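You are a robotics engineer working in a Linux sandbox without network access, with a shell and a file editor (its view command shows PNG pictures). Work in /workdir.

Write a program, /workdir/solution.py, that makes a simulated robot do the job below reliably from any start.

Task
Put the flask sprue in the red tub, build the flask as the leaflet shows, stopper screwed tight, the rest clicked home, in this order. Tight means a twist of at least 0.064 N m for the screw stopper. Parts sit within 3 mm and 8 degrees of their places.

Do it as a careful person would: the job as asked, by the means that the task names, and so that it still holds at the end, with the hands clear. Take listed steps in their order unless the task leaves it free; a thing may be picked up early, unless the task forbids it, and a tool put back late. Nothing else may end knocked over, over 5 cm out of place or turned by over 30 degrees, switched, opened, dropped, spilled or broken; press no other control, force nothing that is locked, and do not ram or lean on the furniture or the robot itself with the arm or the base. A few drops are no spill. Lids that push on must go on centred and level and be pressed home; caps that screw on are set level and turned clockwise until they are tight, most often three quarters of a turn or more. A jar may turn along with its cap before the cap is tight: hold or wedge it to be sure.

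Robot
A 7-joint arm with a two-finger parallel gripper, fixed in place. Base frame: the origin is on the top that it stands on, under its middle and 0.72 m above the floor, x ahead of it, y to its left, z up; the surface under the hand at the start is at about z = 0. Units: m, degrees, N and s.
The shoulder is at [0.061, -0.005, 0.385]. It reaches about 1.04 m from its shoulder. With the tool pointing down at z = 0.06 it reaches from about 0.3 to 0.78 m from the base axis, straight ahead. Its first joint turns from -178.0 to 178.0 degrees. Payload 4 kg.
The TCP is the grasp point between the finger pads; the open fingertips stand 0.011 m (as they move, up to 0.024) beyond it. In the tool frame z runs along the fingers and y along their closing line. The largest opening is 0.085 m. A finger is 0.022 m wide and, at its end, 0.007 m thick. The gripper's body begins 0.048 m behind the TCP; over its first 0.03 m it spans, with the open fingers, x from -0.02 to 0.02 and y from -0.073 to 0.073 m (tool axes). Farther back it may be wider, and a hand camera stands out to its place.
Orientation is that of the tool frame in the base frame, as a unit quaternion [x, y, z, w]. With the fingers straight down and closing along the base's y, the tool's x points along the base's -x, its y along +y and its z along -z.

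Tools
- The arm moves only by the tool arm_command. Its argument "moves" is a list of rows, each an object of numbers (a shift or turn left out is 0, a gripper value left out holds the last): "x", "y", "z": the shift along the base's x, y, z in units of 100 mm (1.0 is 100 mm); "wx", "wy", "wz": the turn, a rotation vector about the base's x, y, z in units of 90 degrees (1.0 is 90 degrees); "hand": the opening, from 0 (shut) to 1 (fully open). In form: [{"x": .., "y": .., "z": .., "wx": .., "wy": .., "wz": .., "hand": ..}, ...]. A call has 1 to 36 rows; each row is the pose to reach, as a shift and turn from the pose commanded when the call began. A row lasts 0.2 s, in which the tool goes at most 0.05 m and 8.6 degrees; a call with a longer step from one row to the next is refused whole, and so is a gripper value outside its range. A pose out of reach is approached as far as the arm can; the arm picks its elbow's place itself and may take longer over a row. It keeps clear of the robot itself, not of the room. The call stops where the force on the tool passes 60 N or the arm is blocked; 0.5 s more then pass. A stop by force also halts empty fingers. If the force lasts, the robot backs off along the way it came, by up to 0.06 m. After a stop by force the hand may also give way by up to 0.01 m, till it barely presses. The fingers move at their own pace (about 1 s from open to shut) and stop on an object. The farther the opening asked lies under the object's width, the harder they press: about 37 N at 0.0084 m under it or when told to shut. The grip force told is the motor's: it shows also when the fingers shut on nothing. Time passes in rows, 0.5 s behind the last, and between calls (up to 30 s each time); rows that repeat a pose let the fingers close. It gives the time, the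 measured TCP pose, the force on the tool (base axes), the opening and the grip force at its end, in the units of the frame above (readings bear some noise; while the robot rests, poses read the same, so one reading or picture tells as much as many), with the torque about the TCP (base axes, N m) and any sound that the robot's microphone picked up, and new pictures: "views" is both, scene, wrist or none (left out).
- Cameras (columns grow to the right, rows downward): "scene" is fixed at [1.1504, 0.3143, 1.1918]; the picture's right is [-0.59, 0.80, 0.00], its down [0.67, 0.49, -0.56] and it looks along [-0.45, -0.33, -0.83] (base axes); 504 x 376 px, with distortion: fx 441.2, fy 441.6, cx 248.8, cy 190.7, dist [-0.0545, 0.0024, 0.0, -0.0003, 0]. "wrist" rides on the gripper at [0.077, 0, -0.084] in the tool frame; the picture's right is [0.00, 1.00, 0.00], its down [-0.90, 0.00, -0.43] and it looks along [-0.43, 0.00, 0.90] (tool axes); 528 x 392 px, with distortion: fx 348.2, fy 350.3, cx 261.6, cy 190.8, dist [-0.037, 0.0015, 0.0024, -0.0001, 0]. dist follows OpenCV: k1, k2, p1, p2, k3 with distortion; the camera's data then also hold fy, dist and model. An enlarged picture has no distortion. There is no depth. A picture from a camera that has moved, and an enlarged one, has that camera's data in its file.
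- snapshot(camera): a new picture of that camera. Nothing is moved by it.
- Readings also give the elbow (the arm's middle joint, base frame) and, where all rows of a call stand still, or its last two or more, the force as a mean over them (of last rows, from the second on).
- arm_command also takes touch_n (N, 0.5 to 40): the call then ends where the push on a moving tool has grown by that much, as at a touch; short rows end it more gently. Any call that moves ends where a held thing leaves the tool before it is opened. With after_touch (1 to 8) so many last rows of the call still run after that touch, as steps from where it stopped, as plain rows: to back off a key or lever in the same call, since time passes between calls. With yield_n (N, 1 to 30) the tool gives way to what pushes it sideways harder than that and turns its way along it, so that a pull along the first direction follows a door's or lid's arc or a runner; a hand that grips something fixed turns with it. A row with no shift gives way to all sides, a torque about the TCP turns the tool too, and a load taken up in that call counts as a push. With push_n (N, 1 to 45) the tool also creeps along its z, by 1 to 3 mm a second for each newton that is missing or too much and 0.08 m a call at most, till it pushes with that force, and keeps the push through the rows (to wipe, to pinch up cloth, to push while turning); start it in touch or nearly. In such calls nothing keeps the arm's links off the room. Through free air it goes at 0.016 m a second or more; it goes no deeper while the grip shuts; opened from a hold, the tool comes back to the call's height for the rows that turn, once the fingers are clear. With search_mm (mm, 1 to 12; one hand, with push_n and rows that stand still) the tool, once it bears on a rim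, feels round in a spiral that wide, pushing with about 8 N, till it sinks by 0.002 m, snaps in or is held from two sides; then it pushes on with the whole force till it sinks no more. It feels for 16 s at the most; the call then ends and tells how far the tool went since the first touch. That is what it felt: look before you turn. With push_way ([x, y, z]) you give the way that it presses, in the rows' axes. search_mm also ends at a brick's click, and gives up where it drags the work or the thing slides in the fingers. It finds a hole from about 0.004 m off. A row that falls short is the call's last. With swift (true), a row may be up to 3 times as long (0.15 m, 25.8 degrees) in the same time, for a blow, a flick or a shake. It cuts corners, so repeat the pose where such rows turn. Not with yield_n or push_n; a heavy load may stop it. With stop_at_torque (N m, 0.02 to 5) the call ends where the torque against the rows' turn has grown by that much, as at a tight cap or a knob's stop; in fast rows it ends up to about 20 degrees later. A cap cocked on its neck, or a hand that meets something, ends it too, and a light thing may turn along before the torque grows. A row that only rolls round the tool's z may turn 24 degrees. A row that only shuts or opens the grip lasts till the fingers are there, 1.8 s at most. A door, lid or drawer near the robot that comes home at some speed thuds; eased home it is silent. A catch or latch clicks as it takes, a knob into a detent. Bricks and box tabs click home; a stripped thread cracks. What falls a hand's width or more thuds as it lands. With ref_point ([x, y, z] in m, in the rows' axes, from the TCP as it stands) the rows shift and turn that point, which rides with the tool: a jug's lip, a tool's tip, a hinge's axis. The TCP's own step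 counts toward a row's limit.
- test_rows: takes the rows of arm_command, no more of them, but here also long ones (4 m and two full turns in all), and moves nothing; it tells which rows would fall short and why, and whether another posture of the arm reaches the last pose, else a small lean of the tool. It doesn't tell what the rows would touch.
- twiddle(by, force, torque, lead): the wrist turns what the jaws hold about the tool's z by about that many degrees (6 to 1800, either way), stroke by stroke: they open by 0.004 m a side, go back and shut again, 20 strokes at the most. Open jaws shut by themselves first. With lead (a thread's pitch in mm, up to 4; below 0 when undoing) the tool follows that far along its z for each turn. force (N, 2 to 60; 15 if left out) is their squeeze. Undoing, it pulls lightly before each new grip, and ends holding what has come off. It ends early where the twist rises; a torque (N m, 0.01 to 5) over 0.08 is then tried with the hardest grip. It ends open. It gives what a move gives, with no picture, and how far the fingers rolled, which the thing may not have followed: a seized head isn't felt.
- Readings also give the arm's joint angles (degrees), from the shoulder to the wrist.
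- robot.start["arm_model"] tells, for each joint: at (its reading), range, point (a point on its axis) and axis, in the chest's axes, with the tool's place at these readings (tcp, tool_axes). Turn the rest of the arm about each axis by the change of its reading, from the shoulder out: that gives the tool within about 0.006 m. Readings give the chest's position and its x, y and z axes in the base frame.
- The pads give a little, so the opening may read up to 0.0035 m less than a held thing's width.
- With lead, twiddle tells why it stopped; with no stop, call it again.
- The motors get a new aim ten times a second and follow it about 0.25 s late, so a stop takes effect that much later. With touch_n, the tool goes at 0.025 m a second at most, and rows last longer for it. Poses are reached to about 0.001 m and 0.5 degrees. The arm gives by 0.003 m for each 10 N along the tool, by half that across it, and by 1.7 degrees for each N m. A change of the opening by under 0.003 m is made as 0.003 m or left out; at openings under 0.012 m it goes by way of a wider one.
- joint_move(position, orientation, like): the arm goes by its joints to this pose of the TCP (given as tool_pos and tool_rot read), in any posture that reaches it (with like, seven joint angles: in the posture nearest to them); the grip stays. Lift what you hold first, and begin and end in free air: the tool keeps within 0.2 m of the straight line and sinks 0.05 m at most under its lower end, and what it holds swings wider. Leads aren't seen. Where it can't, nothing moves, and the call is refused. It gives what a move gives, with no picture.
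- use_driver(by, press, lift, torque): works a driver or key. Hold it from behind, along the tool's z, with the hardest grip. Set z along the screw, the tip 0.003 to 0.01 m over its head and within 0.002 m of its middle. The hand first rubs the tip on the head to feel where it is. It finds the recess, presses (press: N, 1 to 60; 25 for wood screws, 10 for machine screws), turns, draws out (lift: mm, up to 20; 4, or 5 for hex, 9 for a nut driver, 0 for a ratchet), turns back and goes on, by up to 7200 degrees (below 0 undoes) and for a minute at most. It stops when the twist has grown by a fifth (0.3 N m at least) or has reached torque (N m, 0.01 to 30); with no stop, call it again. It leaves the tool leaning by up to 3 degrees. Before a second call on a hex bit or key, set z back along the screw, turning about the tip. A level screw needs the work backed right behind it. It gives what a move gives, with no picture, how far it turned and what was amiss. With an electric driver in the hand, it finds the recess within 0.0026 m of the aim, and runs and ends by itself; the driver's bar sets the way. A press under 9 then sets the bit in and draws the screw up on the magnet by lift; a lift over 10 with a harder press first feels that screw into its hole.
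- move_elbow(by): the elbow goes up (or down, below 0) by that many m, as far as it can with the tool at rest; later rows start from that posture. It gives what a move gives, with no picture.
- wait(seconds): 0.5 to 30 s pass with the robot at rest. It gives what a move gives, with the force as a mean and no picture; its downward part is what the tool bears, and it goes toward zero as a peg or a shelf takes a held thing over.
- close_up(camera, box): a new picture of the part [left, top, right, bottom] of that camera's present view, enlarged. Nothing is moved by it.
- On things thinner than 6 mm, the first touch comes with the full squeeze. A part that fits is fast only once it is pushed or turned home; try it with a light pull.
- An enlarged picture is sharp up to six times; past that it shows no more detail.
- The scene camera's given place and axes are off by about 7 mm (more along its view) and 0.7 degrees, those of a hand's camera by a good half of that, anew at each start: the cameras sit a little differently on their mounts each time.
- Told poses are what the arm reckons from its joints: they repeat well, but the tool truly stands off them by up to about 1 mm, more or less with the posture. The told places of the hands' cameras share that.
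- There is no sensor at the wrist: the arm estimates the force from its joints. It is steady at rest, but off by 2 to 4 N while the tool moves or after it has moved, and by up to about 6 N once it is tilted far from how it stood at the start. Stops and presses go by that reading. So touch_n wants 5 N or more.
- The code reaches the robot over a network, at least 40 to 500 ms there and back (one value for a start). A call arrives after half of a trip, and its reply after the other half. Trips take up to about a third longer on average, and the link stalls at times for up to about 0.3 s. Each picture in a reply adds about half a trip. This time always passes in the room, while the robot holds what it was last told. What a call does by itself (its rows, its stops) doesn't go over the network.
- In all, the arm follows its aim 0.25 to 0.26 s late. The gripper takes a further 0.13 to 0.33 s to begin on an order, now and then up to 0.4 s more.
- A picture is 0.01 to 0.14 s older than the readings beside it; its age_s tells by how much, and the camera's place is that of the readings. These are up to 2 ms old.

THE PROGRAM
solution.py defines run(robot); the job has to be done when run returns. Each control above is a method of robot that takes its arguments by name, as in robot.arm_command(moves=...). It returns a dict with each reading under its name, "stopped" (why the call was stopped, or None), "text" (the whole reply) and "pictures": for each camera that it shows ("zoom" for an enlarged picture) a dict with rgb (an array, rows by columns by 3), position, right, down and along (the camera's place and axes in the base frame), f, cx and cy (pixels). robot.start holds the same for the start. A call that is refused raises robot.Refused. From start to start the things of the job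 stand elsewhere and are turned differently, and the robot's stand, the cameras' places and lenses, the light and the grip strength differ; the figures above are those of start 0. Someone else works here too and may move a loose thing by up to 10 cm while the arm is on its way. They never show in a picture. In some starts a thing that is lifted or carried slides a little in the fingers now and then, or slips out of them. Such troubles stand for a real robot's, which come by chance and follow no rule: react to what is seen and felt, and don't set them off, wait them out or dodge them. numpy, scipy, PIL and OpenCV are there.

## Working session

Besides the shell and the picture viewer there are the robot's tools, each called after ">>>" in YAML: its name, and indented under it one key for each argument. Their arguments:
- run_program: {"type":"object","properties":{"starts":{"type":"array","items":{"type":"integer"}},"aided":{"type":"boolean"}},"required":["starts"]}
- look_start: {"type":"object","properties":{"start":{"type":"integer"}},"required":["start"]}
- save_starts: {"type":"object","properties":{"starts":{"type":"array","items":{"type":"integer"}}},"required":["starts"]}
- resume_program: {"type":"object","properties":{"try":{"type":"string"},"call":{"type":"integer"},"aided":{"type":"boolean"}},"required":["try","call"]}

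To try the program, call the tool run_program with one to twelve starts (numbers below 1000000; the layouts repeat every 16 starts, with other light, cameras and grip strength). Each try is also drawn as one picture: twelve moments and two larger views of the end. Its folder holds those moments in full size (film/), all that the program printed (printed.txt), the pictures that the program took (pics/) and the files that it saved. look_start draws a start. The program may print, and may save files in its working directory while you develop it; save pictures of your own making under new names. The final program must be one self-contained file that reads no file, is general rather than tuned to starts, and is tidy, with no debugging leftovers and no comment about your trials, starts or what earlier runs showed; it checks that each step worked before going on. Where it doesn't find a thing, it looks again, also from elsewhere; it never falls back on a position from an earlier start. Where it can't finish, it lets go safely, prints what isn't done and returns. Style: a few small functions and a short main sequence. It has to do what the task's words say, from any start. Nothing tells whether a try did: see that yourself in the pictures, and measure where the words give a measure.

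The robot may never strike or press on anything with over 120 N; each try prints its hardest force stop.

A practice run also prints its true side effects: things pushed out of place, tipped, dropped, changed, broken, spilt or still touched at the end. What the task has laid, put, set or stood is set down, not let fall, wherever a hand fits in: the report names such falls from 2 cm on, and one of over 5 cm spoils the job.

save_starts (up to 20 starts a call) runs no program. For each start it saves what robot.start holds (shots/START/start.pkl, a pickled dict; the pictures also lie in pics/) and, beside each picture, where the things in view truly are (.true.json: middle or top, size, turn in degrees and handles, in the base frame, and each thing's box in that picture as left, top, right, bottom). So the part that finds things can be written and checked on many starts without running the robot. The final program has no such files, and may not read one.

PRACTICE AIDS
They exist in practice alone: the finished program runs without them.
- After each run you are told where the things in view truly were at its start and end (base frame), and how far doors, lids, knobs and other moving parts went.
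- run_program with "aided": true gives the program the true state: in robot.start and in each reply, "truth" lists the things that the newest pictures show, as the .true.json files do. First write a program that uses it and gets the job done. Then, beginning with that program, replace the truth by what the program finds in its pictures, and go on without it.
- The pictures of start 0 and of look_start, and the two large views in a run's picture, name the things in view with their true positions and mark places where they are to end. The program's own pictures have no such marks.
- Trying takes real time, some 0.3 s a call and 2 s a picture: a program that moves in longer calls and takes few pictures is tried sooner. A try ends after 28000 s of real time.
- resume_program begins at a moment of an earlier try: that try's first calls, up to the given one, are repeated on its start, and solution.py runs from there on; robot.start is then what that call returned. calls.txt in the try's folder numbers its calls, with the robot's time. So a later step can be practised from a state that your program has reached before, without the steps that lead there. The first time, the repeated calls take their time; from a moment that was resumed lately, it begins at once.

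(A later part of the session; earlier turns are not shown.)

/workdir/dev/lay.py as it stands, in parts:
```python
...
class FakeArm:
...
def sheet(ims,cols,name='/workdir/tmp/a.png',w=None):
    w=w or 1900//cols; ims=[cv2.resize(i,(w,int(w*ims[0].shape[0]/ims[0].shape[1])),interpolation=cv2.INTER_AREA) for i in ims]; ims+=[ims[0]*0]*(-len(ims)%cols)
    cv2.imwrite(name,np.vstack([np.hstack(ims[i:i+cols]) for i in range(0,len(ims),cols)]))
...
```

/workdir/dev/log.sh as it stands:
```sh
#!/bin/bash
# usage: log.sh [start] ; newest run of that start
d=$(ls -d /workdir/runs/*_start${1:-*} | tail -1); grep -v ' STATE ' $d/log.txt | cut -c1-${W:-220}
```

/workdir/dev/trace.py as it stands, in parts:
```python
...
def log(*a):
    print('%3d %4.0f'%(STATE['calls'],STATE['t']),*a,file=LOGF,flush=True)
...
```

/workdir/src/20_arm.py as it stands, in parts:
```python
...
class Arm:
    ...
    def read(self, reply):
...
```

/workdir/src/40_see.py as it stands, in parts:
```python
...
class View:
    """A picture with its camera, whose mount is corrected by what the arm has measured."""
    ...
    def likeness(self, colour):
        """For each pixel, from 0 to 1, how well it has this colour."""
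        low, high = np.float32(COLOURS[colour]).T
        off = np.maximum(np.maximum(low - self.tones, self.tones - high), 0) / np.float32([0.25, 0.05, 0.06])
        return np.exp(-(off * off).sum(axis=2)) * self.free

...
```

```bash
cd /workdir; cat > dev/brief.sh <<'EOF'
#!/bin/bash
# brief log: no fit/locate lines
d=$(ls -d /workdir/runs/*_start${1:-*} | tail -1); grep -v -E ' STATE |fit#|  locate |  let_go|  put_down| touch$|pick_up|measure_hold|find_handle' $d/log.txt | cut -c1-${W:-170}
EOF
chmod +x dev/brief.sh; dev/brief.sh 0
```

```text
  0    0 survey
 65  129    calibrated (600.0 -143.5 0.0)y87 -> (600.2 -139.8 0.0)y-270 -269.8 (-1.5 0.5 3.4 -0.6 -4.2 1.2)
 65  129    found 9 views; shell(311.9 -154.0 48.0)y-25t90.0
 65  129 remove_sprue
 65  129 stage shell
 88  205    look_for shell -> None | (368.9 -228.9 0.0)y0  TRUE(368.9 -227.1 0.5) y-13.0 t0
 96  226    measure_shell 0.248 -> None | (368.6 -226.7 0.0)y-14  TRUE(368.9 -227.1 0.5) y-13.0 t0
 96  226 pry_sprue
109  252       arm  (365.8 -224.3 212.3) F [-0.2, 0.8, 3.0] w8.5 heard: pop
110  255 put_in_tub
126  283 add_part foot
145  317    set_on foot (600.2 -139.8 6.0)y-15 -> None |  (600.8 -140.7 5.9)y-15 w4.0 TRUE(600.0 -141.0 6.0) y168.0 t0
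155  344    measure_part foot -> -0.0006578 | (600.5 -140.3 5.3)y-15  TRUE(600.0 -141.0 6.0) y168.0 t0
155  344 add_part cushion
155  344 stage cushion
178  391    look_for cushion -> None | (704.0 -24.3 0.0)y0  TRUE(704.0 -25.0 0.0) y-138.0 t0
196  425    set_on cushion (600.5 -140.3 10.0)y-15 -> None |  (600.4 -140.9 10.1)y-15 w40.0 TRUE(600.0 -141.0 10.0) y-153.0 t0
205  443    press cushion -> -0.0007552 |   TRUE(600.0 -141.0 10.0) y-153.0 t0
213  465    measure_part cushion -> -0.0006302 | (600.2 -140.8 9.4)y0  TRUE(600.0 -141.0 10.0) y-153.0 t0
213  465 add_part liner
213  465 stage liner
234  510    look_for liner -> None | (703.7 6.1 0.0)y0  TRUE(704.0 6.0 0.5) y-124.0 t0
252  543    set_on liner (600.2 -140.8 22.5)y-15 -> None |  (599.4 -141.1 22.7)y-15 w37.3 TRUE(600.0 -141.0 22.5) y-139.0 t0
262  569    measure_part liner -> -0.0001575 | (599.4 -140.7 22.3)y-15  TRUE(599.0 -141.0 22.5) y-139.0 t0
262  569 add_part collar
262  569 stage collar
273  590 recover
275  594 survey
320  683    found 9 views; shell(369.3 -228.6 0.0)y0
320  683 add_part collar
320  683 stage collar
331  717 recover
333  720 survey
376  802    found 9 views; shell(372.2 -224.6 0.0)y0
376  802 add_part collar
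376  802 stage collar
398  862    look_for collar -> None | (703.5 -26.3 0.0)y0  TRUE(704.0 -27.0 0.0) y40.0 t0
416  894    set_on collar (599.4 -140.7 186.5)y-15 -> None |  (600.9 -140.8 186.4)y-15 w10.4 TRUE(601.0 -141.0 186.0) y23.0 t0
425  913    press collar -> -0.0009271 |   TRUE(600.0 -141.0 178.0) y21.0 t0
433  936    measure_part collar -> -0.001535 | (599.8 -140.3 176.5)y0  TRUE(600.0 -141.0 178.0) y21.0 t0
433  936 add_part strainer
433  936 stage strainer
458  989    look_for strainer -> None | (705.8 -39.2 0.0)y0  TRUE(706.0 -40.0 0.5) y19.0 t0
476 1023    set_on strainer (599.8 -140.3 161.5)y-15 -> None |  (600.2 -140.7 161.7)y-15 w37.3 TRUE(600.0 -141.0 161.5) y3.0 t0
485 1041    press strainer -> -0.0002552 |   TRUE(600.0 -141.0 161.5) y3.0 t0
493 1063    measure_part strainer -> -0.0005469 | (600.3 -140.6 161.0)y0  TRUE(600.0 -141.0 161.5) y3.0 t0
493 1063 add_part shell
501 1084    measure_shell 0.195 -> None | (370.3 -225.8 0.0)y-12  TRUE(370.8 -226.7 0.5) y-11.0 t0
521 1142       arm {'push_n': 8, 'search_mm': 4} (602.5 -138.5 227.6) F [-0.7, 1.6, 1.7] w51.1 the tool went since the first touch: [-0.0004, 0.0029, -0.0111] stopped in 
524 1162       arm {'push_n': 8, 'search_mm': 4} (602.2 -138.7 227.2) F [-1.0, 1.0, 5.3] w51.1 the tool went since the first touch: [-0.0005, 0.0004, -0.0003]
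527 1184       arm {'push_n': 8, 'search_mm': 4} (601.8 -138.5 227.1) F [1.2, -0.2, 7.2] w51.1 the tool went since the first touch: [0.0001, -0.0001, -0.0002]
528 1185 !! TROUBLE in set_on : the shell does not go in
528 1185 recover
539 1210    look_for shell -> None | (705.0 16.0 0.0)y0  TRUE(705.4 17.5 0.5) y175.0 t0
539 1210 survey
582 1296    found 9 views; shell(705.5 20.4 0.0)y0
582 1296 add_part shell
590 1334    measure_shell 0.195 -> None | (705.2 18.2 0.0)y-184  TRUE(705.4 17.5 0.5) y175.0 t0
609 1379    set_on shell (600.5 -140.3 14.0)y-180 -> None |  (602.5 -139.7 15.3)y-180 w50.8 TRUE(600.5 -140.3 15.5) y179.0 t0
610 1382       arm {'push_n': 22.0} (602.1 -139.7 221.9) F [-3.9, 2.3, 21.7] w50.8 heard: snap
621 1411    measure_part shell -> -0.0007005 | (600.3 -139.7 13.3)y-180  TRUE(600.5 -139.3 14.5) y179.0 t0
621 1411 add_part gasket
639 1445    set_on gasket (600.3 -139.7 205.0)y-30 -> None |  (600.4 -139.7 204.4)y-30 w9.2 TRUE(600.0 -140.0 205.0) y-153.0 t1
645 1458       arm {'push_n': 30.0} (602.4 -140.0 231.0) F [-7.6, 3.8, 30.8] w22.0 heard: snap
647 1462    press gasket -> -0.0003993 |   TRUE(601.0 -140.0 199.0) y-153.0 t0
655 1485    measure_part gasket -> -0.001474 | (600.6 -139.7 197.5)y0  TRUE(601.0 -140.0 199.0) y-153.0 t0
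655 1485 add_part stopper
655 1485 stage stopper
676 1531    look_for stopper -> None | (644.0 -10.2 0.0)y0  TRUE(644.0 -10.0 0.5) y71.0 t0
694 1565    set_on stopper (600.6 -139.7 206.5)y-15 -> None |  (601.2 -139.9 205.9)y-15 w41.2 TRUE(600.0 -140.0 206.5) y56.0 t0
704 1591    measure_part stopper -> 0.004198 | (600.5 -139.8 204.7)y-15  TRUE(601.0 -140.0 206.5) y56.0 t0 shell y179.0
704 1591 screw_stopper
710 1651       twi {'by': 660} (600.6 -139.6 237.6) F [-0.4, 1.4, 0.0] w61.2 fingers rolled: 660.0 strokes: 5
720 1676    measure_shell 0.2255 -> None | (600.7 -139.4 13.3)y-185  TRUE(600.4 -139.5 14.5) y175.0 t0
728 1697       arm {'push_n': 10, 'stop_at_torque': 0.2} (601.4 -139.9 237.8) F [-4.0, 1.7, 10.1] w40.9
731 1702    twist 0.042 -60 -> None |   TRUE(601.0 -140.0 200.5) y59.0 t0 shell y175.0
740 1725    measure_shell 0.2255 -> None | (600.8 -139.5 13.3)y-184  TRUE(600.4 -139.5 14.5) y175.0 t0
747 1744    measure_shell 0.2255 -> None | (600.9 -139.6 13.3)y-185  TRUE(600.4 -139.5 14.5) y175.0 t0
755 1764       arm {'push_n': 10, 'stop_at_torque': 0.2} (600.9 -139.8 238.0) F [-0.2, 1.6, -0.5] w40.9 stopped in row 3: the torque grew by the amount asked; the command
758 1769    twist 0.042 -60 -> None |   TRUE(601.0 -140.0 200.5) y54.0 t0 shell y175.0
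766 1790    measure_shell 0.2255 -> None | (600.7 -139.9 13.3)y-185  TRUE(600.4 -139.5 14.5) y175.0 t0
773 1808    measure_shell 0.2255 -> None | (600.9 -139.6 13.3)y-185  TRUE(600.4 -139.5 14.5) y175.0 t0
781 1825       arm {'push_n': 10, 'stop_at_torque': 0.2} (601.3 -139.6 237.5) F [-0.8, 1.1, -1.2] w41.2 stopped in row 3: the torque grew by the amount asked; the command
784 1830    twist 0.042 -60 -> None |   TRUE(601.0 -140.0 200.5) y53.0 t0 shell y176.0
792 1852    measure_shell 0.2255 -> None | (600.7 -139.7 13.3)y-184  TRUE(600.5 -140.2 14.5) y176.0 t0
799 1870    measure_shell 0.2255 -> None | (601.0 -139.7 13.3)y-184  TRUE(600.5 -140.2 14.5) y176.0 t0
807 1887       arm {'push_n': 10, 'stop_at_torque': 0.2} (601.7 -139.9 237.4) F [0.5, 1.9, 0.0] w41.2 stopped in row 3: the torque grew by the amount asked; the commanded
810 1892    twist 0.042 -60 -> None |   TRUE(601.0 -140.0 200.5) y55.0 t0 shell y177.0
818 1913    measure_shell 0.2255 -> None | (600.7 -140.1 13.3)y-183  TRUE(600.5 -139.9 14.5) y177.0 t0
825 1931    measure_shell 0.2255 -> None | (600.6 -140.1 13.3)y-183  TRUE(600.5 -139.9 14.5) y177.0 t0
833 1948       arm {'push_n': 10, 'stop_at_torque': 0.2} (601.4 -140.0 238.0) F [0.4, 0.3, -0.3] w40.9 stopped in row 4: the torque grew by the amount asked; the commande
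836 1952    twist 0.042 -60 -> None |   TRUE(601.0 -140.0 200.5) y54.0 t0 shell y176.0
844 1974    measure_shell 0.2255 -> None | (600.9 -140.0 13.3)y-183  TRUE(600.5 -140.2 14.5) y176.0 t0
851 1992    measure_shell 0.2255 -> None | (600.7 -140.0 13.3)y-183  TRUE(600.5 -140.2 14.5) y176.0 t0
859 2009       arm {'push_n': 10, 'stop_at_torque': 0.2} (601.1 -139.6 238.0) F [-0.5, 0.7, -1.1] w41.2 stopped in row 2: the torque grew by the amount asked; the command
862 2014    twist 0.042 -60 -> None |   TRUE(601.0 -140.0 200.5) y54.0 t0 shell y176.0
870 2036    measure_shell 0.2255 -> None | (600.7 -139.7 13.3)y-183  TRUE(600.5 -140.2 14.5) y176.0 t0
877 2054    measure_shell 0.2255 -> None | (600.9 -139.6 13.3)y-183  TRUE(600.5 -140.2 14.5) y176.0 t0
885 2071       arm {'push_n': 10, 'stop_at_torque': 0.2} (601.3 -139.9 237.7) F [0.2, 1.2, -1.1] w41.2 stopped in row 3: the torque grew by the amount asked; the commande
888 2076    twist 0.042 -60 -> None |   TRUE(601.0 -140.0 200.5) y55.0 t0 shell y178.0
896 2098    measure_shell 0.2255 -> None | (600.6 -140.1 13.3)y-182  TRUE(600.5 -140.6 14.5) y178.0 t0
903 2116    measure_shell 0.2255 -> None | (600.7 -140.1 13.3)y-182  TRUE(600.5 -140.6 14.5) y178.0 t0
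911 2132       arm {'push_n': 10, 'stop_at_torque': 0.2} (601.4 -139.6 237.1) F [-0.3, 0.6, -0.1] w40.9 stopped in row 4: the torque grew by the amount asked; the command
914 2137    twist 0.042 -60 -> None |   TRUE(601.0 -140.0 200.5) y54.0 t0 shell y176.0
922 2159    measure_shell 0.2255 -> None | (600.6 -139.4 13.3)y-184  TRUE(600.5 -140.2 14.5) y176.0 t0
929 2177    measure_shell 0.2255 -> None | (600.9 -139.5 13.3)y-184  TRUE(600.5 -140.2 14.5) y176.0 t0
937 2193       arm {'push_n': 10, 'stop_at_torque': 0.2} (601.2 -139.8 237.7) F [0.2, 0.0, -0.4] w41.2 stopped in row 2: the torque grew by the amount asked; the commande
940 2198    twist 0.042 -60 -> None |   TRUE(601.0 -140.0 200.5) y55.0 t0 shell y177.0
948 2220    measure_shell 0.2255 -> None | (600.7 -139.7 13.3)y-182  TRUE(600.5 -139.9 14.5) y177.0 t0
955 2238    measure_shell 0.2255 -> None | (600.9 -139.8 13.3)y-182  TRUE(600.5 -139.9 14.5) y177.0 t0
963 2254       arm {'push_n': 10, 'stop_at_torque': 0.2} (601.3 -140.1 237.0) F [0.1, 0.9, -0.4] w40.9 stopped in row 3: the torque grew by the amount asked; the commande
966 2259    twist 0.042 -60 -> None |   TRUE(601.0 -140.0 200.5) y57.0 t0 shell y179.0
974 2280    measure_shell 0.2255 -> None | (600.7 -140.2 13.3)y-181  TRUE(600.5 -140.3 14.5) y179.0 t0
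974 2280 add_part spring
993 2328       arm {'push_n': 8, 'search_mm': 4} (599.2 -142.1 249.5) F [0.1, 2.1, 0.1] w12.4 the tool went since the first touch: [-0.0045, -0.0018, -0.0065] stopped in 
995 2330    set_on spring (600.5 -139.8 213.5)y-30 -> None |  (597.1 -140.6 209.5)y-30 w12.4 TRUE(601.0 -142.0 214.0) y62.0 t10
1005 2357    measure_part spring -> -0.001137 | (600.1 -140.6 209.9)y-30  TRUE(600.0 -141.0 211.0) y60.0 t0
1005 2357 add_part button
1023 2392    set_on button (600.1 -140.6 220.0)y-15 -> None |  (600.3 -140.3 220.8)y-15 w22.0 TRUE(600.0 -140.0 221.0) y42.0 t1
1024 2395       arm {'push_n': 12.0} (601.5 -140.7 251.7) F [-1.4, 2.7, 11.5] w22.0 heard: snap
1032 2409    press button -> -0.001117 |   TRUE(601.0 -140.0 220.0) y42.0 t0
1040 2432    measure_part button -> -0.001117 | (600.6 -140.0 218.9)y0  TRUE(601.0 -140.0 220.0) y42.0 t0
1040 2432 add_part inner cup
1058 2472    set_on inner cup (600.6 -140.0 209.0)y75 -> None |  (601.3 -139.6 208.9)y75 w50.0 TRUE(600.0 -140.0 209.0) y116.0 t0
1067 2491    press inner cup -> -0.0007168 |   TRUE(601.0 -140.0 209.0) y116.0 t0
1075 2514    measure_part inner cup -> -0.001258 | (600.4 -139.2 207.7)y0  TRUE(601.0 -140.0 209.0) y116.0 t0
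1075 2514 add_part cup
1093 2551    set_on cup (600.4 -139.2 194.0)y-15 -> None |  (600.7 -139.7 194.2)y-15 w69.1 TRUE(600.0 -140.0 194.0) y-89.0 t0
1094 2554       arm {'push_n': 14.0} (601.8 -140.0 216.1) F [0.0, 1.2, 11.1] w69.1 heard: snap
1102 2568    press cup -> -0.001417 |   TRUE(601.0 -140.0 193.0) y-89.0 t0
1110 2591    measure_part cup -> -0.001542 | (600.7 -139.9 192.5)y0  TRUE(601.0 -140.0 193.0) y-89.0 t0
1110 2591 END
```

```bash
cd /workdir && sed -i "s/|pick_up|/|[0-9] pick_up|/; s/|measure_hold|/|  measure_hold|/" dev/brief.sh; dev/log.sh 0 | awk '($1>=262 && $1<=275)||($1>=320&&$1<=331)||($1>=376&&$1<=390)||($1>=501&&$1<=528)' | cut -c1-200; echo; dev/log.sh 8 | awk '$1>=65' | grep -v touch$ | cut -c1-190
```

```text
262  569       fit#21 liner moved (-0.0 0.5 -0.4) sharp 0.24
262  569    measure_part liner -> -0.0001575 | (599.4 -140.7 22.3)y-15  TRUE(599.0 -141.0 22.5) y-139.0 t0
262  569 add_part collar
262  569 stage collar
262  569 pick_up collar 345 40
266  579       fit#22 collar moved (1.0 1.1 0.0) sharp 0.49
266  579    locate collar (931.5 -174.6 0.0)y0 -> (932.5 -173.6 0.0)y0 |   TRUE(932.0 -174.0 0.0) y-71.0 t0
270  585       fit#23 collar moved (0.2 0.1 0.0) sharp 0.43
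270  585    locate collar (932.5 -173.6 0.0)y0 -> (932.7 -173.4 0.0)y0 |   TRUE(932.0 -174.0 0.0) y-71.0 t0
273  590 !! TROUBLE in pick_up : the collar is not held
273  590 recover
275  594 survey
320  683    found 9 views; shell(369.3 -228.6 0.0)y0
320  683 add_part collar
320  683 stage collar
320  683 pick_up collar 345 40
324  706       fit#24 collar moved (0.2 1.0 0.0) sharp 0.49
324  706    locate collar (930.4 -177.7 0.0)y0 -> (930.6 -176.7 0.0)y0 |   TRUE(931.0 -178.0 0.0) y-69.0 t0
328  712       fit#25 collar moved (0.5 -0.1 0.0) sharp 0.43
328  712    locate collar (930.6 -176.7 0.0)y0 -> (931.1 -176.8 0.0)y0 |   TRUE(931.0 -178.0 0.0) y-69.0 t0
331  717 !! TROUBLE in pick_up : the collar is not held
331  717 recover
376  802    found 9 views; shell(372.2 -224.6 0.0)y0
376  802 add_part collar
376  802 stage collar
376  802 pick_up collar 345 40
380  825       fit#26 collar moved (0.7 0.7 0.0) sharp 0.48
380  825    locate collar (927.6 -180.6 0.0)y0 -> (928.3 -179.8 0.0)y0 |   TRUE(928.0 -180.0 0.0) y-68.0 t0
384  830       fit#27 collar moved (0.0 0.2 0.0) sharp 0.43
384  830    locate collar (928.3 -179.8 0.0)y0 -> (928.4 -179.6 0.0)y0 |   TRUE(928.0 -180.0 0.0) y-68.0 t0
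501 1084       fit#38 shell moved (-1.8 -1.2 0.0) sharp 0.14
501 1084    find_handle [, ] (370.3 -225.8 0.0)y0 -> [-11.59, 0.3282] |   TRUE(370.8 -226.7 0.5) y-11.0 t0
501 1084    measure_shell 0.195 -> None | (370.3 -225.8 0.0)y-12  TRUE(370.8 -226.7 0.5) y-11.0 t0
501 1084 pick_up shell 180 0
505 1093       fit#39 shell moved (-0.5 -0.7 0.0) sharp 0.18
505 1093    locate shell (370.3 -225.8 0.0)y-12 -> (369.9 -226.5 0.0)y-12 |   TRUE(370.8 -226.7 0.5) y-11.0 t0
509 1099       fit#40 shell moved (-0.2 -0.1 0.0) sharp 0.20
509 1099    locate shell (369.9 -226.5 0.0)y-12 -> (369.6 -226.7 0.0)y-12 |   TRUE(370.8 -226.7 0.5) y-11.0 t0
516 1118       fit#41 shell moved (0.1 -0.0 -2.2) sharp 0.15
516 1118    measure_hold -> [(599.8 -140.0 205.6)y-180, 0.1525] |  (599.8 -140.0 205.6)y-180 w51.1 TRUE(599.5 -141.2 203.5) y176.0 t1
520 1133       arm  (601.4 -140.6 239.4) F [1.1, 0.8, -1.3] w51.1 touch
521 1142       arm {'push_n': 8, 'search_mm': 4} (602.5 -138.5 227.6) F [-0.7, 1.6, 1.7] w51.1 the tool went since the first touch: [-0.0004, 0.0029, -0.0111] stopped in row 3: it sank and bears again
523 1145       arm  (602.6 -138.7 227.7) F [0.0, 2.4, 0.7] w51.1 touch
524 1162       arm {'push_n': 8, 'search_mm': 4} (602.2 -138.7 227.2) F [-1.0, 1.0, 5.3] w51.1 the tool went since the first touch: [-0.0005, 0.0004, -0.0003]
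526 1166       arm  (601.3 -138.5 227.5) F [0.1, 0.5, 1.1] w51.1 touch
527 1184       arm {'push_n': 8, 'search_mm': 4} (601.8 -138.5 227.1) F [1.2, -0.2, 7.2] w51.1 the tool went since the first touch: [0.0001, -0.0001, -0.0002]
528 1185 !! TROUBLE in set_on : the shell does not go in
528 1185 recover

 68  113       fit#2 shell moved (-2.0 0.1 0.0) sharp 0.12
 68  113    locate shell (345.1 -228.5 48.0)y83t90.0 -> (343.1 -228.4 48.0)y82t90.0 |   TRUE(342.0 -131.0 40.0) y173.0 t90
 78  138    let_go -> None | (434.6 -56.2 6.8)y-120  TRUE(421.0 -69.0 0.5) y-59.0 t0
 83  154    look_for shell -> None | (423.2 -189.8 48.0)y-270t90.0  TRUE(421.0 -69.0 0.5) y-59.0 t0
 83  154    put_down (435.0 -55.0 0.0)y-120 -> None | (423.2 -189.8 48.0)y-270t90.0  TRUE(421.0 -69.0 0.5) y-59.0 t0
 91  171       fit#3 shell moved (3.8 11.4 0.0) sharp 0.03
 91  171    find_handle [, ] (427.0 -178.5 48.0)y-266t90.0 -> [-97.65, 0.5577] |   TRUE(421.0 -69.0 0.5) y-59.0 t0
 91  171 !! TROUBLE in measure_shell : the shell is not where it was
 91  171 recover
 93  173 survey
134  226    found 9 views; cushion(918.0 35.6 0.0)y0 shell(484.7 -126.0 48.0)y-219t90.0 gasket(323.9 24.5 0.0)y0
134  226 remove_sprue
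134  226 stage shell
134  226 !! TROUBLE in stage : the hand cannot get at the shell
134  226 recover
136  246 survey
179  304    found 9 views; cushion(918.6 35.1 0.0)y0 shell(487.4 -126.1 48.0)y-221t90.0 gasket(323.6 24.8 0.0)y0 cup(211.5 21.1 0.0)y0
179  304 remove_sprue
179  304 stage shell
179  304 pick_up shell 180 -90
185  334       fit#4 shell moved (-8.6 0.1 0.0) sharp 0.05
185  334 !! TROUBLE in locate : the shell is not where it was
185  334 recover
187  337 survey
227  384    found 9 views; cushion(918.1 35.3 0.0)y0 liner(823.7 -236.8 0.0)y0 shell(496.8 -100.8 48.0)y-205t90.0 gasket(323.3 23.9 0.0)y0 cup(212.0 21.0 0.0)y0
227  384 remove_sprue
227  384 stage shell
227  384 !! TROUBLE in stage : the hand cannot get at the shell
227  384 recover
229  403 
229  403 END
```

```bash
cd /workdir && W=160 dev/brief.sh 13 | awk '$1>=150'
```

```text
151  298    press cushion -> -0.0003552 |   TRUE(601.0 -140.0 10.0) y79.0 t0
159  319    measure_part cushion -> -3.855e-05 | (600.5 -139.9 10.0)y0  TRUE(601.0 -140.0 10.0) y79.0 t0
159  319 add_part liner
159  319 stage liner
182  365    look_for liner -> None | (615.2 4.9 0.0)y0  TRUE(615.0 4.0 0.5) y-171.0 t0
200  395    set_on liner (600.5 -139.9 22.5)y-15 -> None |  (601.8 -139.5 22.3)y-15 w37.2 TRUE(601.0 -140.0 22.5) y174.0 t0
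210  420    measure_part liner -> 0.0005108 | (600.2 -139.5 23.0)y-15  TRUE(600.0 -139.0 22.5) y174.0 t0
210  420 add_part collar
230  456    set_on collar (600.2 -139.5 186.5)y15 -> None |  (601.0 -140.2 186.1)y15 w9.9 TRUE(601.0 -140.0 186.0) y-51.0 t0
239  472    press collar -> -0.001127 |   TRUE(601.0 -139.0 178.0) y-47.0 t0
247  493    measure_part collar -> -0.0007104 | (601.4 -139.2 177.3)y0  TRUE(601.0 -139.0 178.0) y-47.0 t0
247  493 add_part strainer
247  493 stage strainer
271  539    look_for strainer -> None | (704.3 19.1 0.0)y0  TRUE(705.0 19.0 0.5) y126.0 t0
289  571    set_on strainer (601.4 -139.2 161.5)y-15 -> None |  (601.3 -139.9 161.3)y-15 w36.5 TRUE(602.0 -140.0 166.5) y120.0 t1
298  587    press strainer -> -0.0002552 |   TRUE(601.0 -139.0 161.5) y120.0 t0
306  609    measure_part strainer -> 0.0004031 | (600.9 -139.1 161.9)y0  TRUE(601.0 -139.0 161.5) y120.0 t0
306  609 add_part shell
314  628    measure_shell 0.195 -> None | (401.8 -176.5 0.0)y-196  TRUE(401.8 -176.8 0.5) y164.0 t0
334  687       arm {'push_n': 8, 'search_mm': 4} (600.0 -140.2 224.0) F [-0.3, 1.3, 5.9] w50.9 the tool went since the first touch: [-0.0001, 0.0003, -0.0005]
337  707       arm {'push_n': 8, 'search_mm': 4} (599.6 -139.7 223.6) F [1.2, 0.4, 5.1] w50.5 the tool went since the first touch: [-0.0003, 0.0004, -0.0004]
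340  728       arm {'push_n': 8, 'search_mm': 4} (599.5 -139.2 223.2) F [1.4, -0.8, 6.2] w50.5 the tool went since the first touch: [-0.0003, 0.0004, -0.0004]
341  729 !! TROUBLE in set_on : the shell does not go in
341  729 recover
352  752    look_for shell -> None | (508.7 19.7 0.0)y0  TRUE(509.1 20.6 0.5) y-168.0 t0
352  752 survey
396  835    found 9 views; shell(497.1 -26.8 0.0)y0
396  835 add_part shell
404  873 !! TROUBLE in measure_shell : the shell is not where it was
404  873 recover
406  876 survey
450  962    found 9 views; shell(510.4 22.9 0.0)y0
450  962 add_part shell
459 1000    measure_shell 0.195 -> None | (509.1 20.8 0.0)y-168  TRUE(509.1 20.6 0.5) y-168.0 t0
479 1060       arm {'push_n': 8, 'search_mm': 4} (602.1 -139.3 223.2) F [0.0, -1.4, 5.4] w50.9 the tool went since the first touch: [0.0002, 0.0006, -0.0004]
482 1081       arm {'push_n': 8, 'search_mm': 4} (601.4 -136.9 223.6) F [0.4, -2.7, 6.9] w50.5 the tool went since the first touch: [-0.0003, 0.0019, 0.0]
485 1101       arm {'push_n': 8, 'search_mm': 4} (596.7 -134.4 224.5) F [3.4, -3.7, 6.5] w50.5 the tool went since the first touch: [-0.0037, 0.0015, 0.0005]
486 1103 !! TROUBLE in set_on : the shell does not go in
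486 1103 recover
497 1127    look_for shell -> None | (509.7 17.8 0.0)y0  TRUE(510.1 18.6 0.5) y-168.0 t0
497 1127 survey
540 1207    found 9 views; shell(574.0 33.6 48.0)y-164t90.0
540 1207 add_part shell
540 1207 stage shell
540 1207 stage cup [cup, shell]
563 1274    look_for cup -> None | (390.0 -145.2 0.0)y0  TRUE(390.0 -145.0 0.0) y95.0 t0
567 1282 !! TROUBLE in locate : the shell is not where it was
567 1282 recover
569 1286 
569 1286 END
```

```bash
cd /workdir && dev/log.sh 13 | awk '($1>=271 && $1<=291)||($1>=314&&$1<=333)||($1>=459&&$1<=478)' | cut -c1-170; dev/log.sh 0 | awk '($1>=986&&$1<=997)' | cut -c1-200; for s in 0 13; do dev/log.sh $s | grep -B1 measure_hold | grep fit | cut -c16-80; done
```

```text
271  539    look_for strainer -> None | (704.3 19.1 0.0)y0  TRUE(705.0 19.0 0.5) y126.0 t0
271  539    put_down (705.0 20.0 0.0)y0 -> None | (704.3 19.1 0.0)y0  TRUE(705.0 19.0 0.5) y126.0 t0
271  539 pick_up strainer 0 0
275  548       fit#24 strainer moved (0.2 0.0 0.0) sharp 0.44
275  548    locate strainer (704.3 19.1 0.0)y0 -> (704.5 19.1 0.0)y0 |   TRUE(705.0 19.0 0.5) y126.0 t0
279  554       fit#25 strainer moved (-0.1 0.1 0.0) sharp 0.42
279  554    locate strainer (704.5 19.1 0.0)y0 -> (704.4 19.2 0.0)y0 |   TRUE(705.0 19.0 0.5) y126.0 t0
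286  565       fit#26 strainer moved (0.1 -0.0 0.3) sharp 0.34
286  565    measure_hold -> [(602.0 -138.9 199.7)y-15, 0.3426] |  (601.9 -138.9 199.4)y-15 w36.9 TRUE(602.0 -139.0 199.5) y119.0 t0
289  571    set_on strainer (601.4 -139.2 161.5)y-15 -> None |  (601.3 -139.9 161.3)y-15 w36.5 TRUE(602.0 -140.0 166.5) y120.0 t1
291  574    let_go -> None | (601.3 -139.9 161.3)y-15  TRUE(601.0 -139.0 161.5) y120.0 t0
314  628       fit#28 shell moved (-0.6 0.7 0.0) sharp 0.17
314  628    find_handle [, ] (401.8 -176.5 0.0)y-195 -> [164, 0.349] |   TRUE(401.8 -176.8 0.5) y164.0 t0
314  628    measure_shell 0.195 -> None | (401.8 -176.5 0.0)y-196  TRUE(401.8 -176.8 0.5) y164.0 t0
314  628 pick_up shell 165 0
318  638       fit#29 shell moved (0.4 0.2 0.0) sharp 0.19
318  638    locate shell (401.8 -176.5 0.0)y-196 -> (402.1 -176.3 0.0)y-196 |   TRUE(401.8 -176.8 0.5) y164.0 t0
322  643       fit#30 shell moved (-0.2 -0.2 0.0) sharp 0.21
322  643    locate shell (402.1 -176.3 0.0)y-196 -> (401.9 -176.5 0.0)y-196 |   TRUE(401.8 -176.8 0.5) y164.0 t0
329  655       fit#31 shell moved (0.3 -0.1 2.3) sharp 0.17
329  655    measure_hold -> [(601.6 -139.6 209.6)y-180, 0.1661] |  (601.6 -139.6 209.6)y-180 w50.9 TRUE(601.5 -140.0 207.5) y180.0 t1
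333  669       arm  (600.5 -140.5 224.6) F [1.8, -0.9, 0.9] w50.9 touch
459 1000       fit#33 shell moved (-1.3 -2.1 0.0) sharp 0.17
459 1000    find_handle [, ] (509.1 20.8 0.0)y0 -> [-168, 0.5296] |   TRUE(509.1 20.6 0.5) y-168.0 t0
459 1000    measure_shell 0.195 -> None | (509.1 20.8 0.0)y-168  TRUE(509.1 20.6 0.5) y-168.0 t0
459 1000 pick_up shell 165 0
463 1011       fit#34 shell moved (0.1 0.2 0.0) sharp 0.21
463 1011    locate shell (509.1 20.8 0.0)y-168 -> (509.2 21.0 0.0)y-168 |   TRUE(509.1 20.6 0.5) y-168.0 t0
467 1016       fit#35 shell moved (0.4 -0.1 0.0) sharp 0.22
467 1016    locate shell (509.2 21.0 0.0)y-168 -> (509.6 20.9 0.0)y-168 |   TRUE(509.1 20.6 0.5) y-168.0 t0
474 1028       fit#36 shell moved (0.4 -0.1 2.3) sharp 0.18
474 1028    measure_hold -> [(600.9 -140.2 210.5)y-180, 0.1823] |  (600.9 -140.2 210.5)y-180 w50.9 TRUE(600.5 -140.0 208.5) y-180.0 t1
478 1042       arm  (601.5 -140.5 235.0) F [1.8, -0.8, -1.2] w50.9 touch
989 2311       fit#79 spring moved (-2.6 0.7 -3.1) sharp 0.32
989 2311    measure_hold -> [(598.2 -138.9 230.8)y-30, 0.3234] |  (598.2 -138.9 230.8)y-30 w12.4 TRUE(600.0 -140.0 234.0) y62.0 t0
992 2316       arm  (603.1 -140.2 256.3) F [0.9, 1.9, 0.9] w12.4 touch
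993 2328       arm {'push_n': 8, 'search_mm': 4} (599.2 -142.1 249.5) F [0.1, 2.1, 0.1] w12.4 the tool went since the first touch: [-0.0045, -0.0018, -0.0065] stopped in row 3: it sank and bears again
995 2330    set_on spring (600.5 -139.8 213.5)y-30 -> None |  (597.1 -140.6 209.5)y-30 w12.4 TRUE(601.0 -142.0 214.0) y62.0 t10
997 2334    let_go -> None | (597.1 -140.6 209.5)y-30  TRUE(600.0 -141.0 211.0) y60.0 t0
fit#8 foot moved (-0.1 0.0 0.2) sharp 0.27
fit#14 cushion moved (0.3 -0.1 0.5) sharp 0.23
fit#20 liner moved (0.1 -0.0 -0.7) sharp 0.25
fit#30 collar moved (0.5 -0.1 -0.2) sharp 0.31
fit#36 strainer moved (-0.5 0.1 -0.4) sharp 0.35
fit#41 shell moved (0.1 -0.0 -2.2) sharp 0.15
fit#45 shell moved (0.1 -0.0 1.5) sharp 0.19
fit#49 gasket moved (0.1 -0.0 0.3) sharp 0.30
fit#55 stopper moved (-0.8 0.2 -0.6) sharp 0.24
fit#79 spring moved (-2.6 0.7 -3.1) sharp 0.32
 fit#83 button moved (-0.3 0.1 0.1) sharp 0.43
 fit#87 inner cup moved (-0.4 0.1 0.1) sharp 0.42
 fit#91 cup moved (0.6 -0.1 1.3) sharp 0.30
fit#6 foot moved (0.3 -0.1 1.6) sharp 0.25
fit#10 cushion moved (-1.1 0.3 -0.9) sharp 0.34
fit#16 liner moved (-0.0 0.0 0.6) sharp 0.28
fit#20 collar moved (0.0 0.0 -0.4) sharp 0.32
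fit#26 strainer moved (0.1 -0.0 0.3) sharp 0.34
fit#31 shell moved (0.3 -0.1 2.3) sharp 0.17
fit#36 shell moved (0.4 -0.1 2.3) sharp 0.18
```

```bash
cd /workdir && ls runs/*/survey.pkl runs/*/parts*.pkl | tr '\n' ' ' | sed 's/runs\///g' | cut -c1-1500; cat dev/aided.py; cat > tmp/t3.py <<'EOF'
exec(open('/workdir/dev/lay.py').read())
def load_parts(f):
    d=pickle.load(open(f,'rb')); d['views']=[View(p,FakeArm(h,d['mount'])) for p,h in d['views']]; return d
ims=[]
for f in ['042_start8/parts2.pkl','042_start8/parts3.pkl','042_start13/parts5.pkl']:
    d=load_parts('/workdir/runs/'+f); print(f,len(d['views']),d['raw']['shell'])
    vs=sorted(d['views'],key=lambda v:-v.likeness('mint').sum())[:2]
    for v in vs: ims+= [v.rgb[:,:,::-1].astype('u1'), cv2.cvtColor((v.likeness('mint')*255).astype('u1'),cv2.COLOR_GRAY2BGR)]
sheet(ims,4,w=400)
EOF
python tmp/t3.py
```

```text
035_start16/survey.pkl 035_start17/survey.pkl 036_start20/survey.pkl 036_start21/survey.pkl 036_start22/survey.pkl 036_start23/survey.pkl 036_start24/survey.pkl 036_start25/survey.pkl 036_start26/survey.pkl 036_start27/survey.pkl 036_start28/survey.pkl 036_start29/survey.pkl 038_start13/parts1.pkl 041_start0/parts1.pkl 041_start13/parts1.pkl 042_start0/parts1.pkl 042_start0/parts10.pkl 042_start0/parts11.pkl 042_start0/parts2.pkl 042_start0/parts3.pkl 042_start0/parts4.pkl 042_start0/parts5.pkl 042_start0/parts6.pkl 042_start0/parts7.pkl 042_start0/parts8.pkl 042_start0/parts9.pkl 042_start13/parts1.pkl 042_start13/parts2.pkl 042_start13/parts3.pkl 042_start13/parts4.pkl 042_start13/parts5.pkl 042_start13/parts6.pkl 042_start13/parts7.pkl 042_start13/parts8.pkl 042_start13/parts9.pkl 042_start8/parts1.pkl 042_start8/parts2.pkl 042_start8/parts3.pkl 042_start8/parts4.pkl 042_start8/parts5.pkl 
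NAMES={'flask foot':'foot','liner cushion':'cushion','steel liner':'liner','rubber collar':'collar','tea strainer':'strainer','small flask shell':'shell','neck gasket':'gasket','screw stopper':'stopper','stopper spring':'spring','pouring button':'button','inner cup':'inner cup','flask cup':'cup','red tub':'tub','leaflet':'leaflet','flask sprue':'sprue'}
RAW={}
def absorb(truth,things):
    for t in truth:
        n=NAMES[t['name']]; RAW[n]=t; c=np.array(t.get('centre',t.get('top')),float)
        if n=='tub': things[n]=Thing(c*[1,1,0],t['yaw'])
        elif n=='leaflet': things[n]=Thing(c*[1,1,0]+0.097*heading(t['yaw']-90),t['yaw']-90)
        elif n=='shell':
            if t['tilt']>45:
                u=heading(t['yaw']-90); things[n]=Thing(c*[1,1,0]-0.0975*u-0.0155*heading(t['yaw'])+[0,0,0.048],t['yaw']-90,90)
            else: things[n]=Thing(c-[0,0,0.0975]-0.0175*heading(t['yaw']),t['yaw'])
        elif n=='sprue': things[n]=Thing(c-[0,0,0.0315],t['yaw'])
        else: things[n]=Thing(c-[0,0,PARTS[n].height/2],t['yaw'])
def peek(arm,things,cam='wrist'):
    r=arm.robot.snapshot(camera=cam); absorb(r['truth'],things); return r
def show(tag,arm,*names):
    print(tag,np.round(arm.position,4).tolist(),'F',arm.force.tolist(),'w',arm.opening,arm.heard or '',(arm.stopped or '')[:90],*[(n,RAW[n]['centre'],RAW[n]['tilt']) for n in names if n in RAW]); arm.heard.clear()
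042_start8/parts2.pkl 1 {'name': 'small flask shell', 'centre': [0.43, -0.084, 0.098], 'size': [0.132, 0.097, 0.195], 'yaw': -59.0, 'tilt': 0, 'foot_top_z': [0.0, 0.195]}
042_start8/parts3.pkl 9 {'name': 'small flask shell', 'centre': [0.43, -0.084, 0.098], 'size': [0.132, 0.097, 0.195], 'yaw': -59.0, 'tilt': 0, 'foot_top_z': [0.0, 0.195]}
042_start13/parts5.pkl 9 {'name': 'small flask shell', 'centre': [0.492, 0.017, 0.098], 'size': [0.132, 0.097, 0.195], 'yaw': -168.0, 'tilt': 0, 'foot_top_z': [0.0, 0.195]}
```

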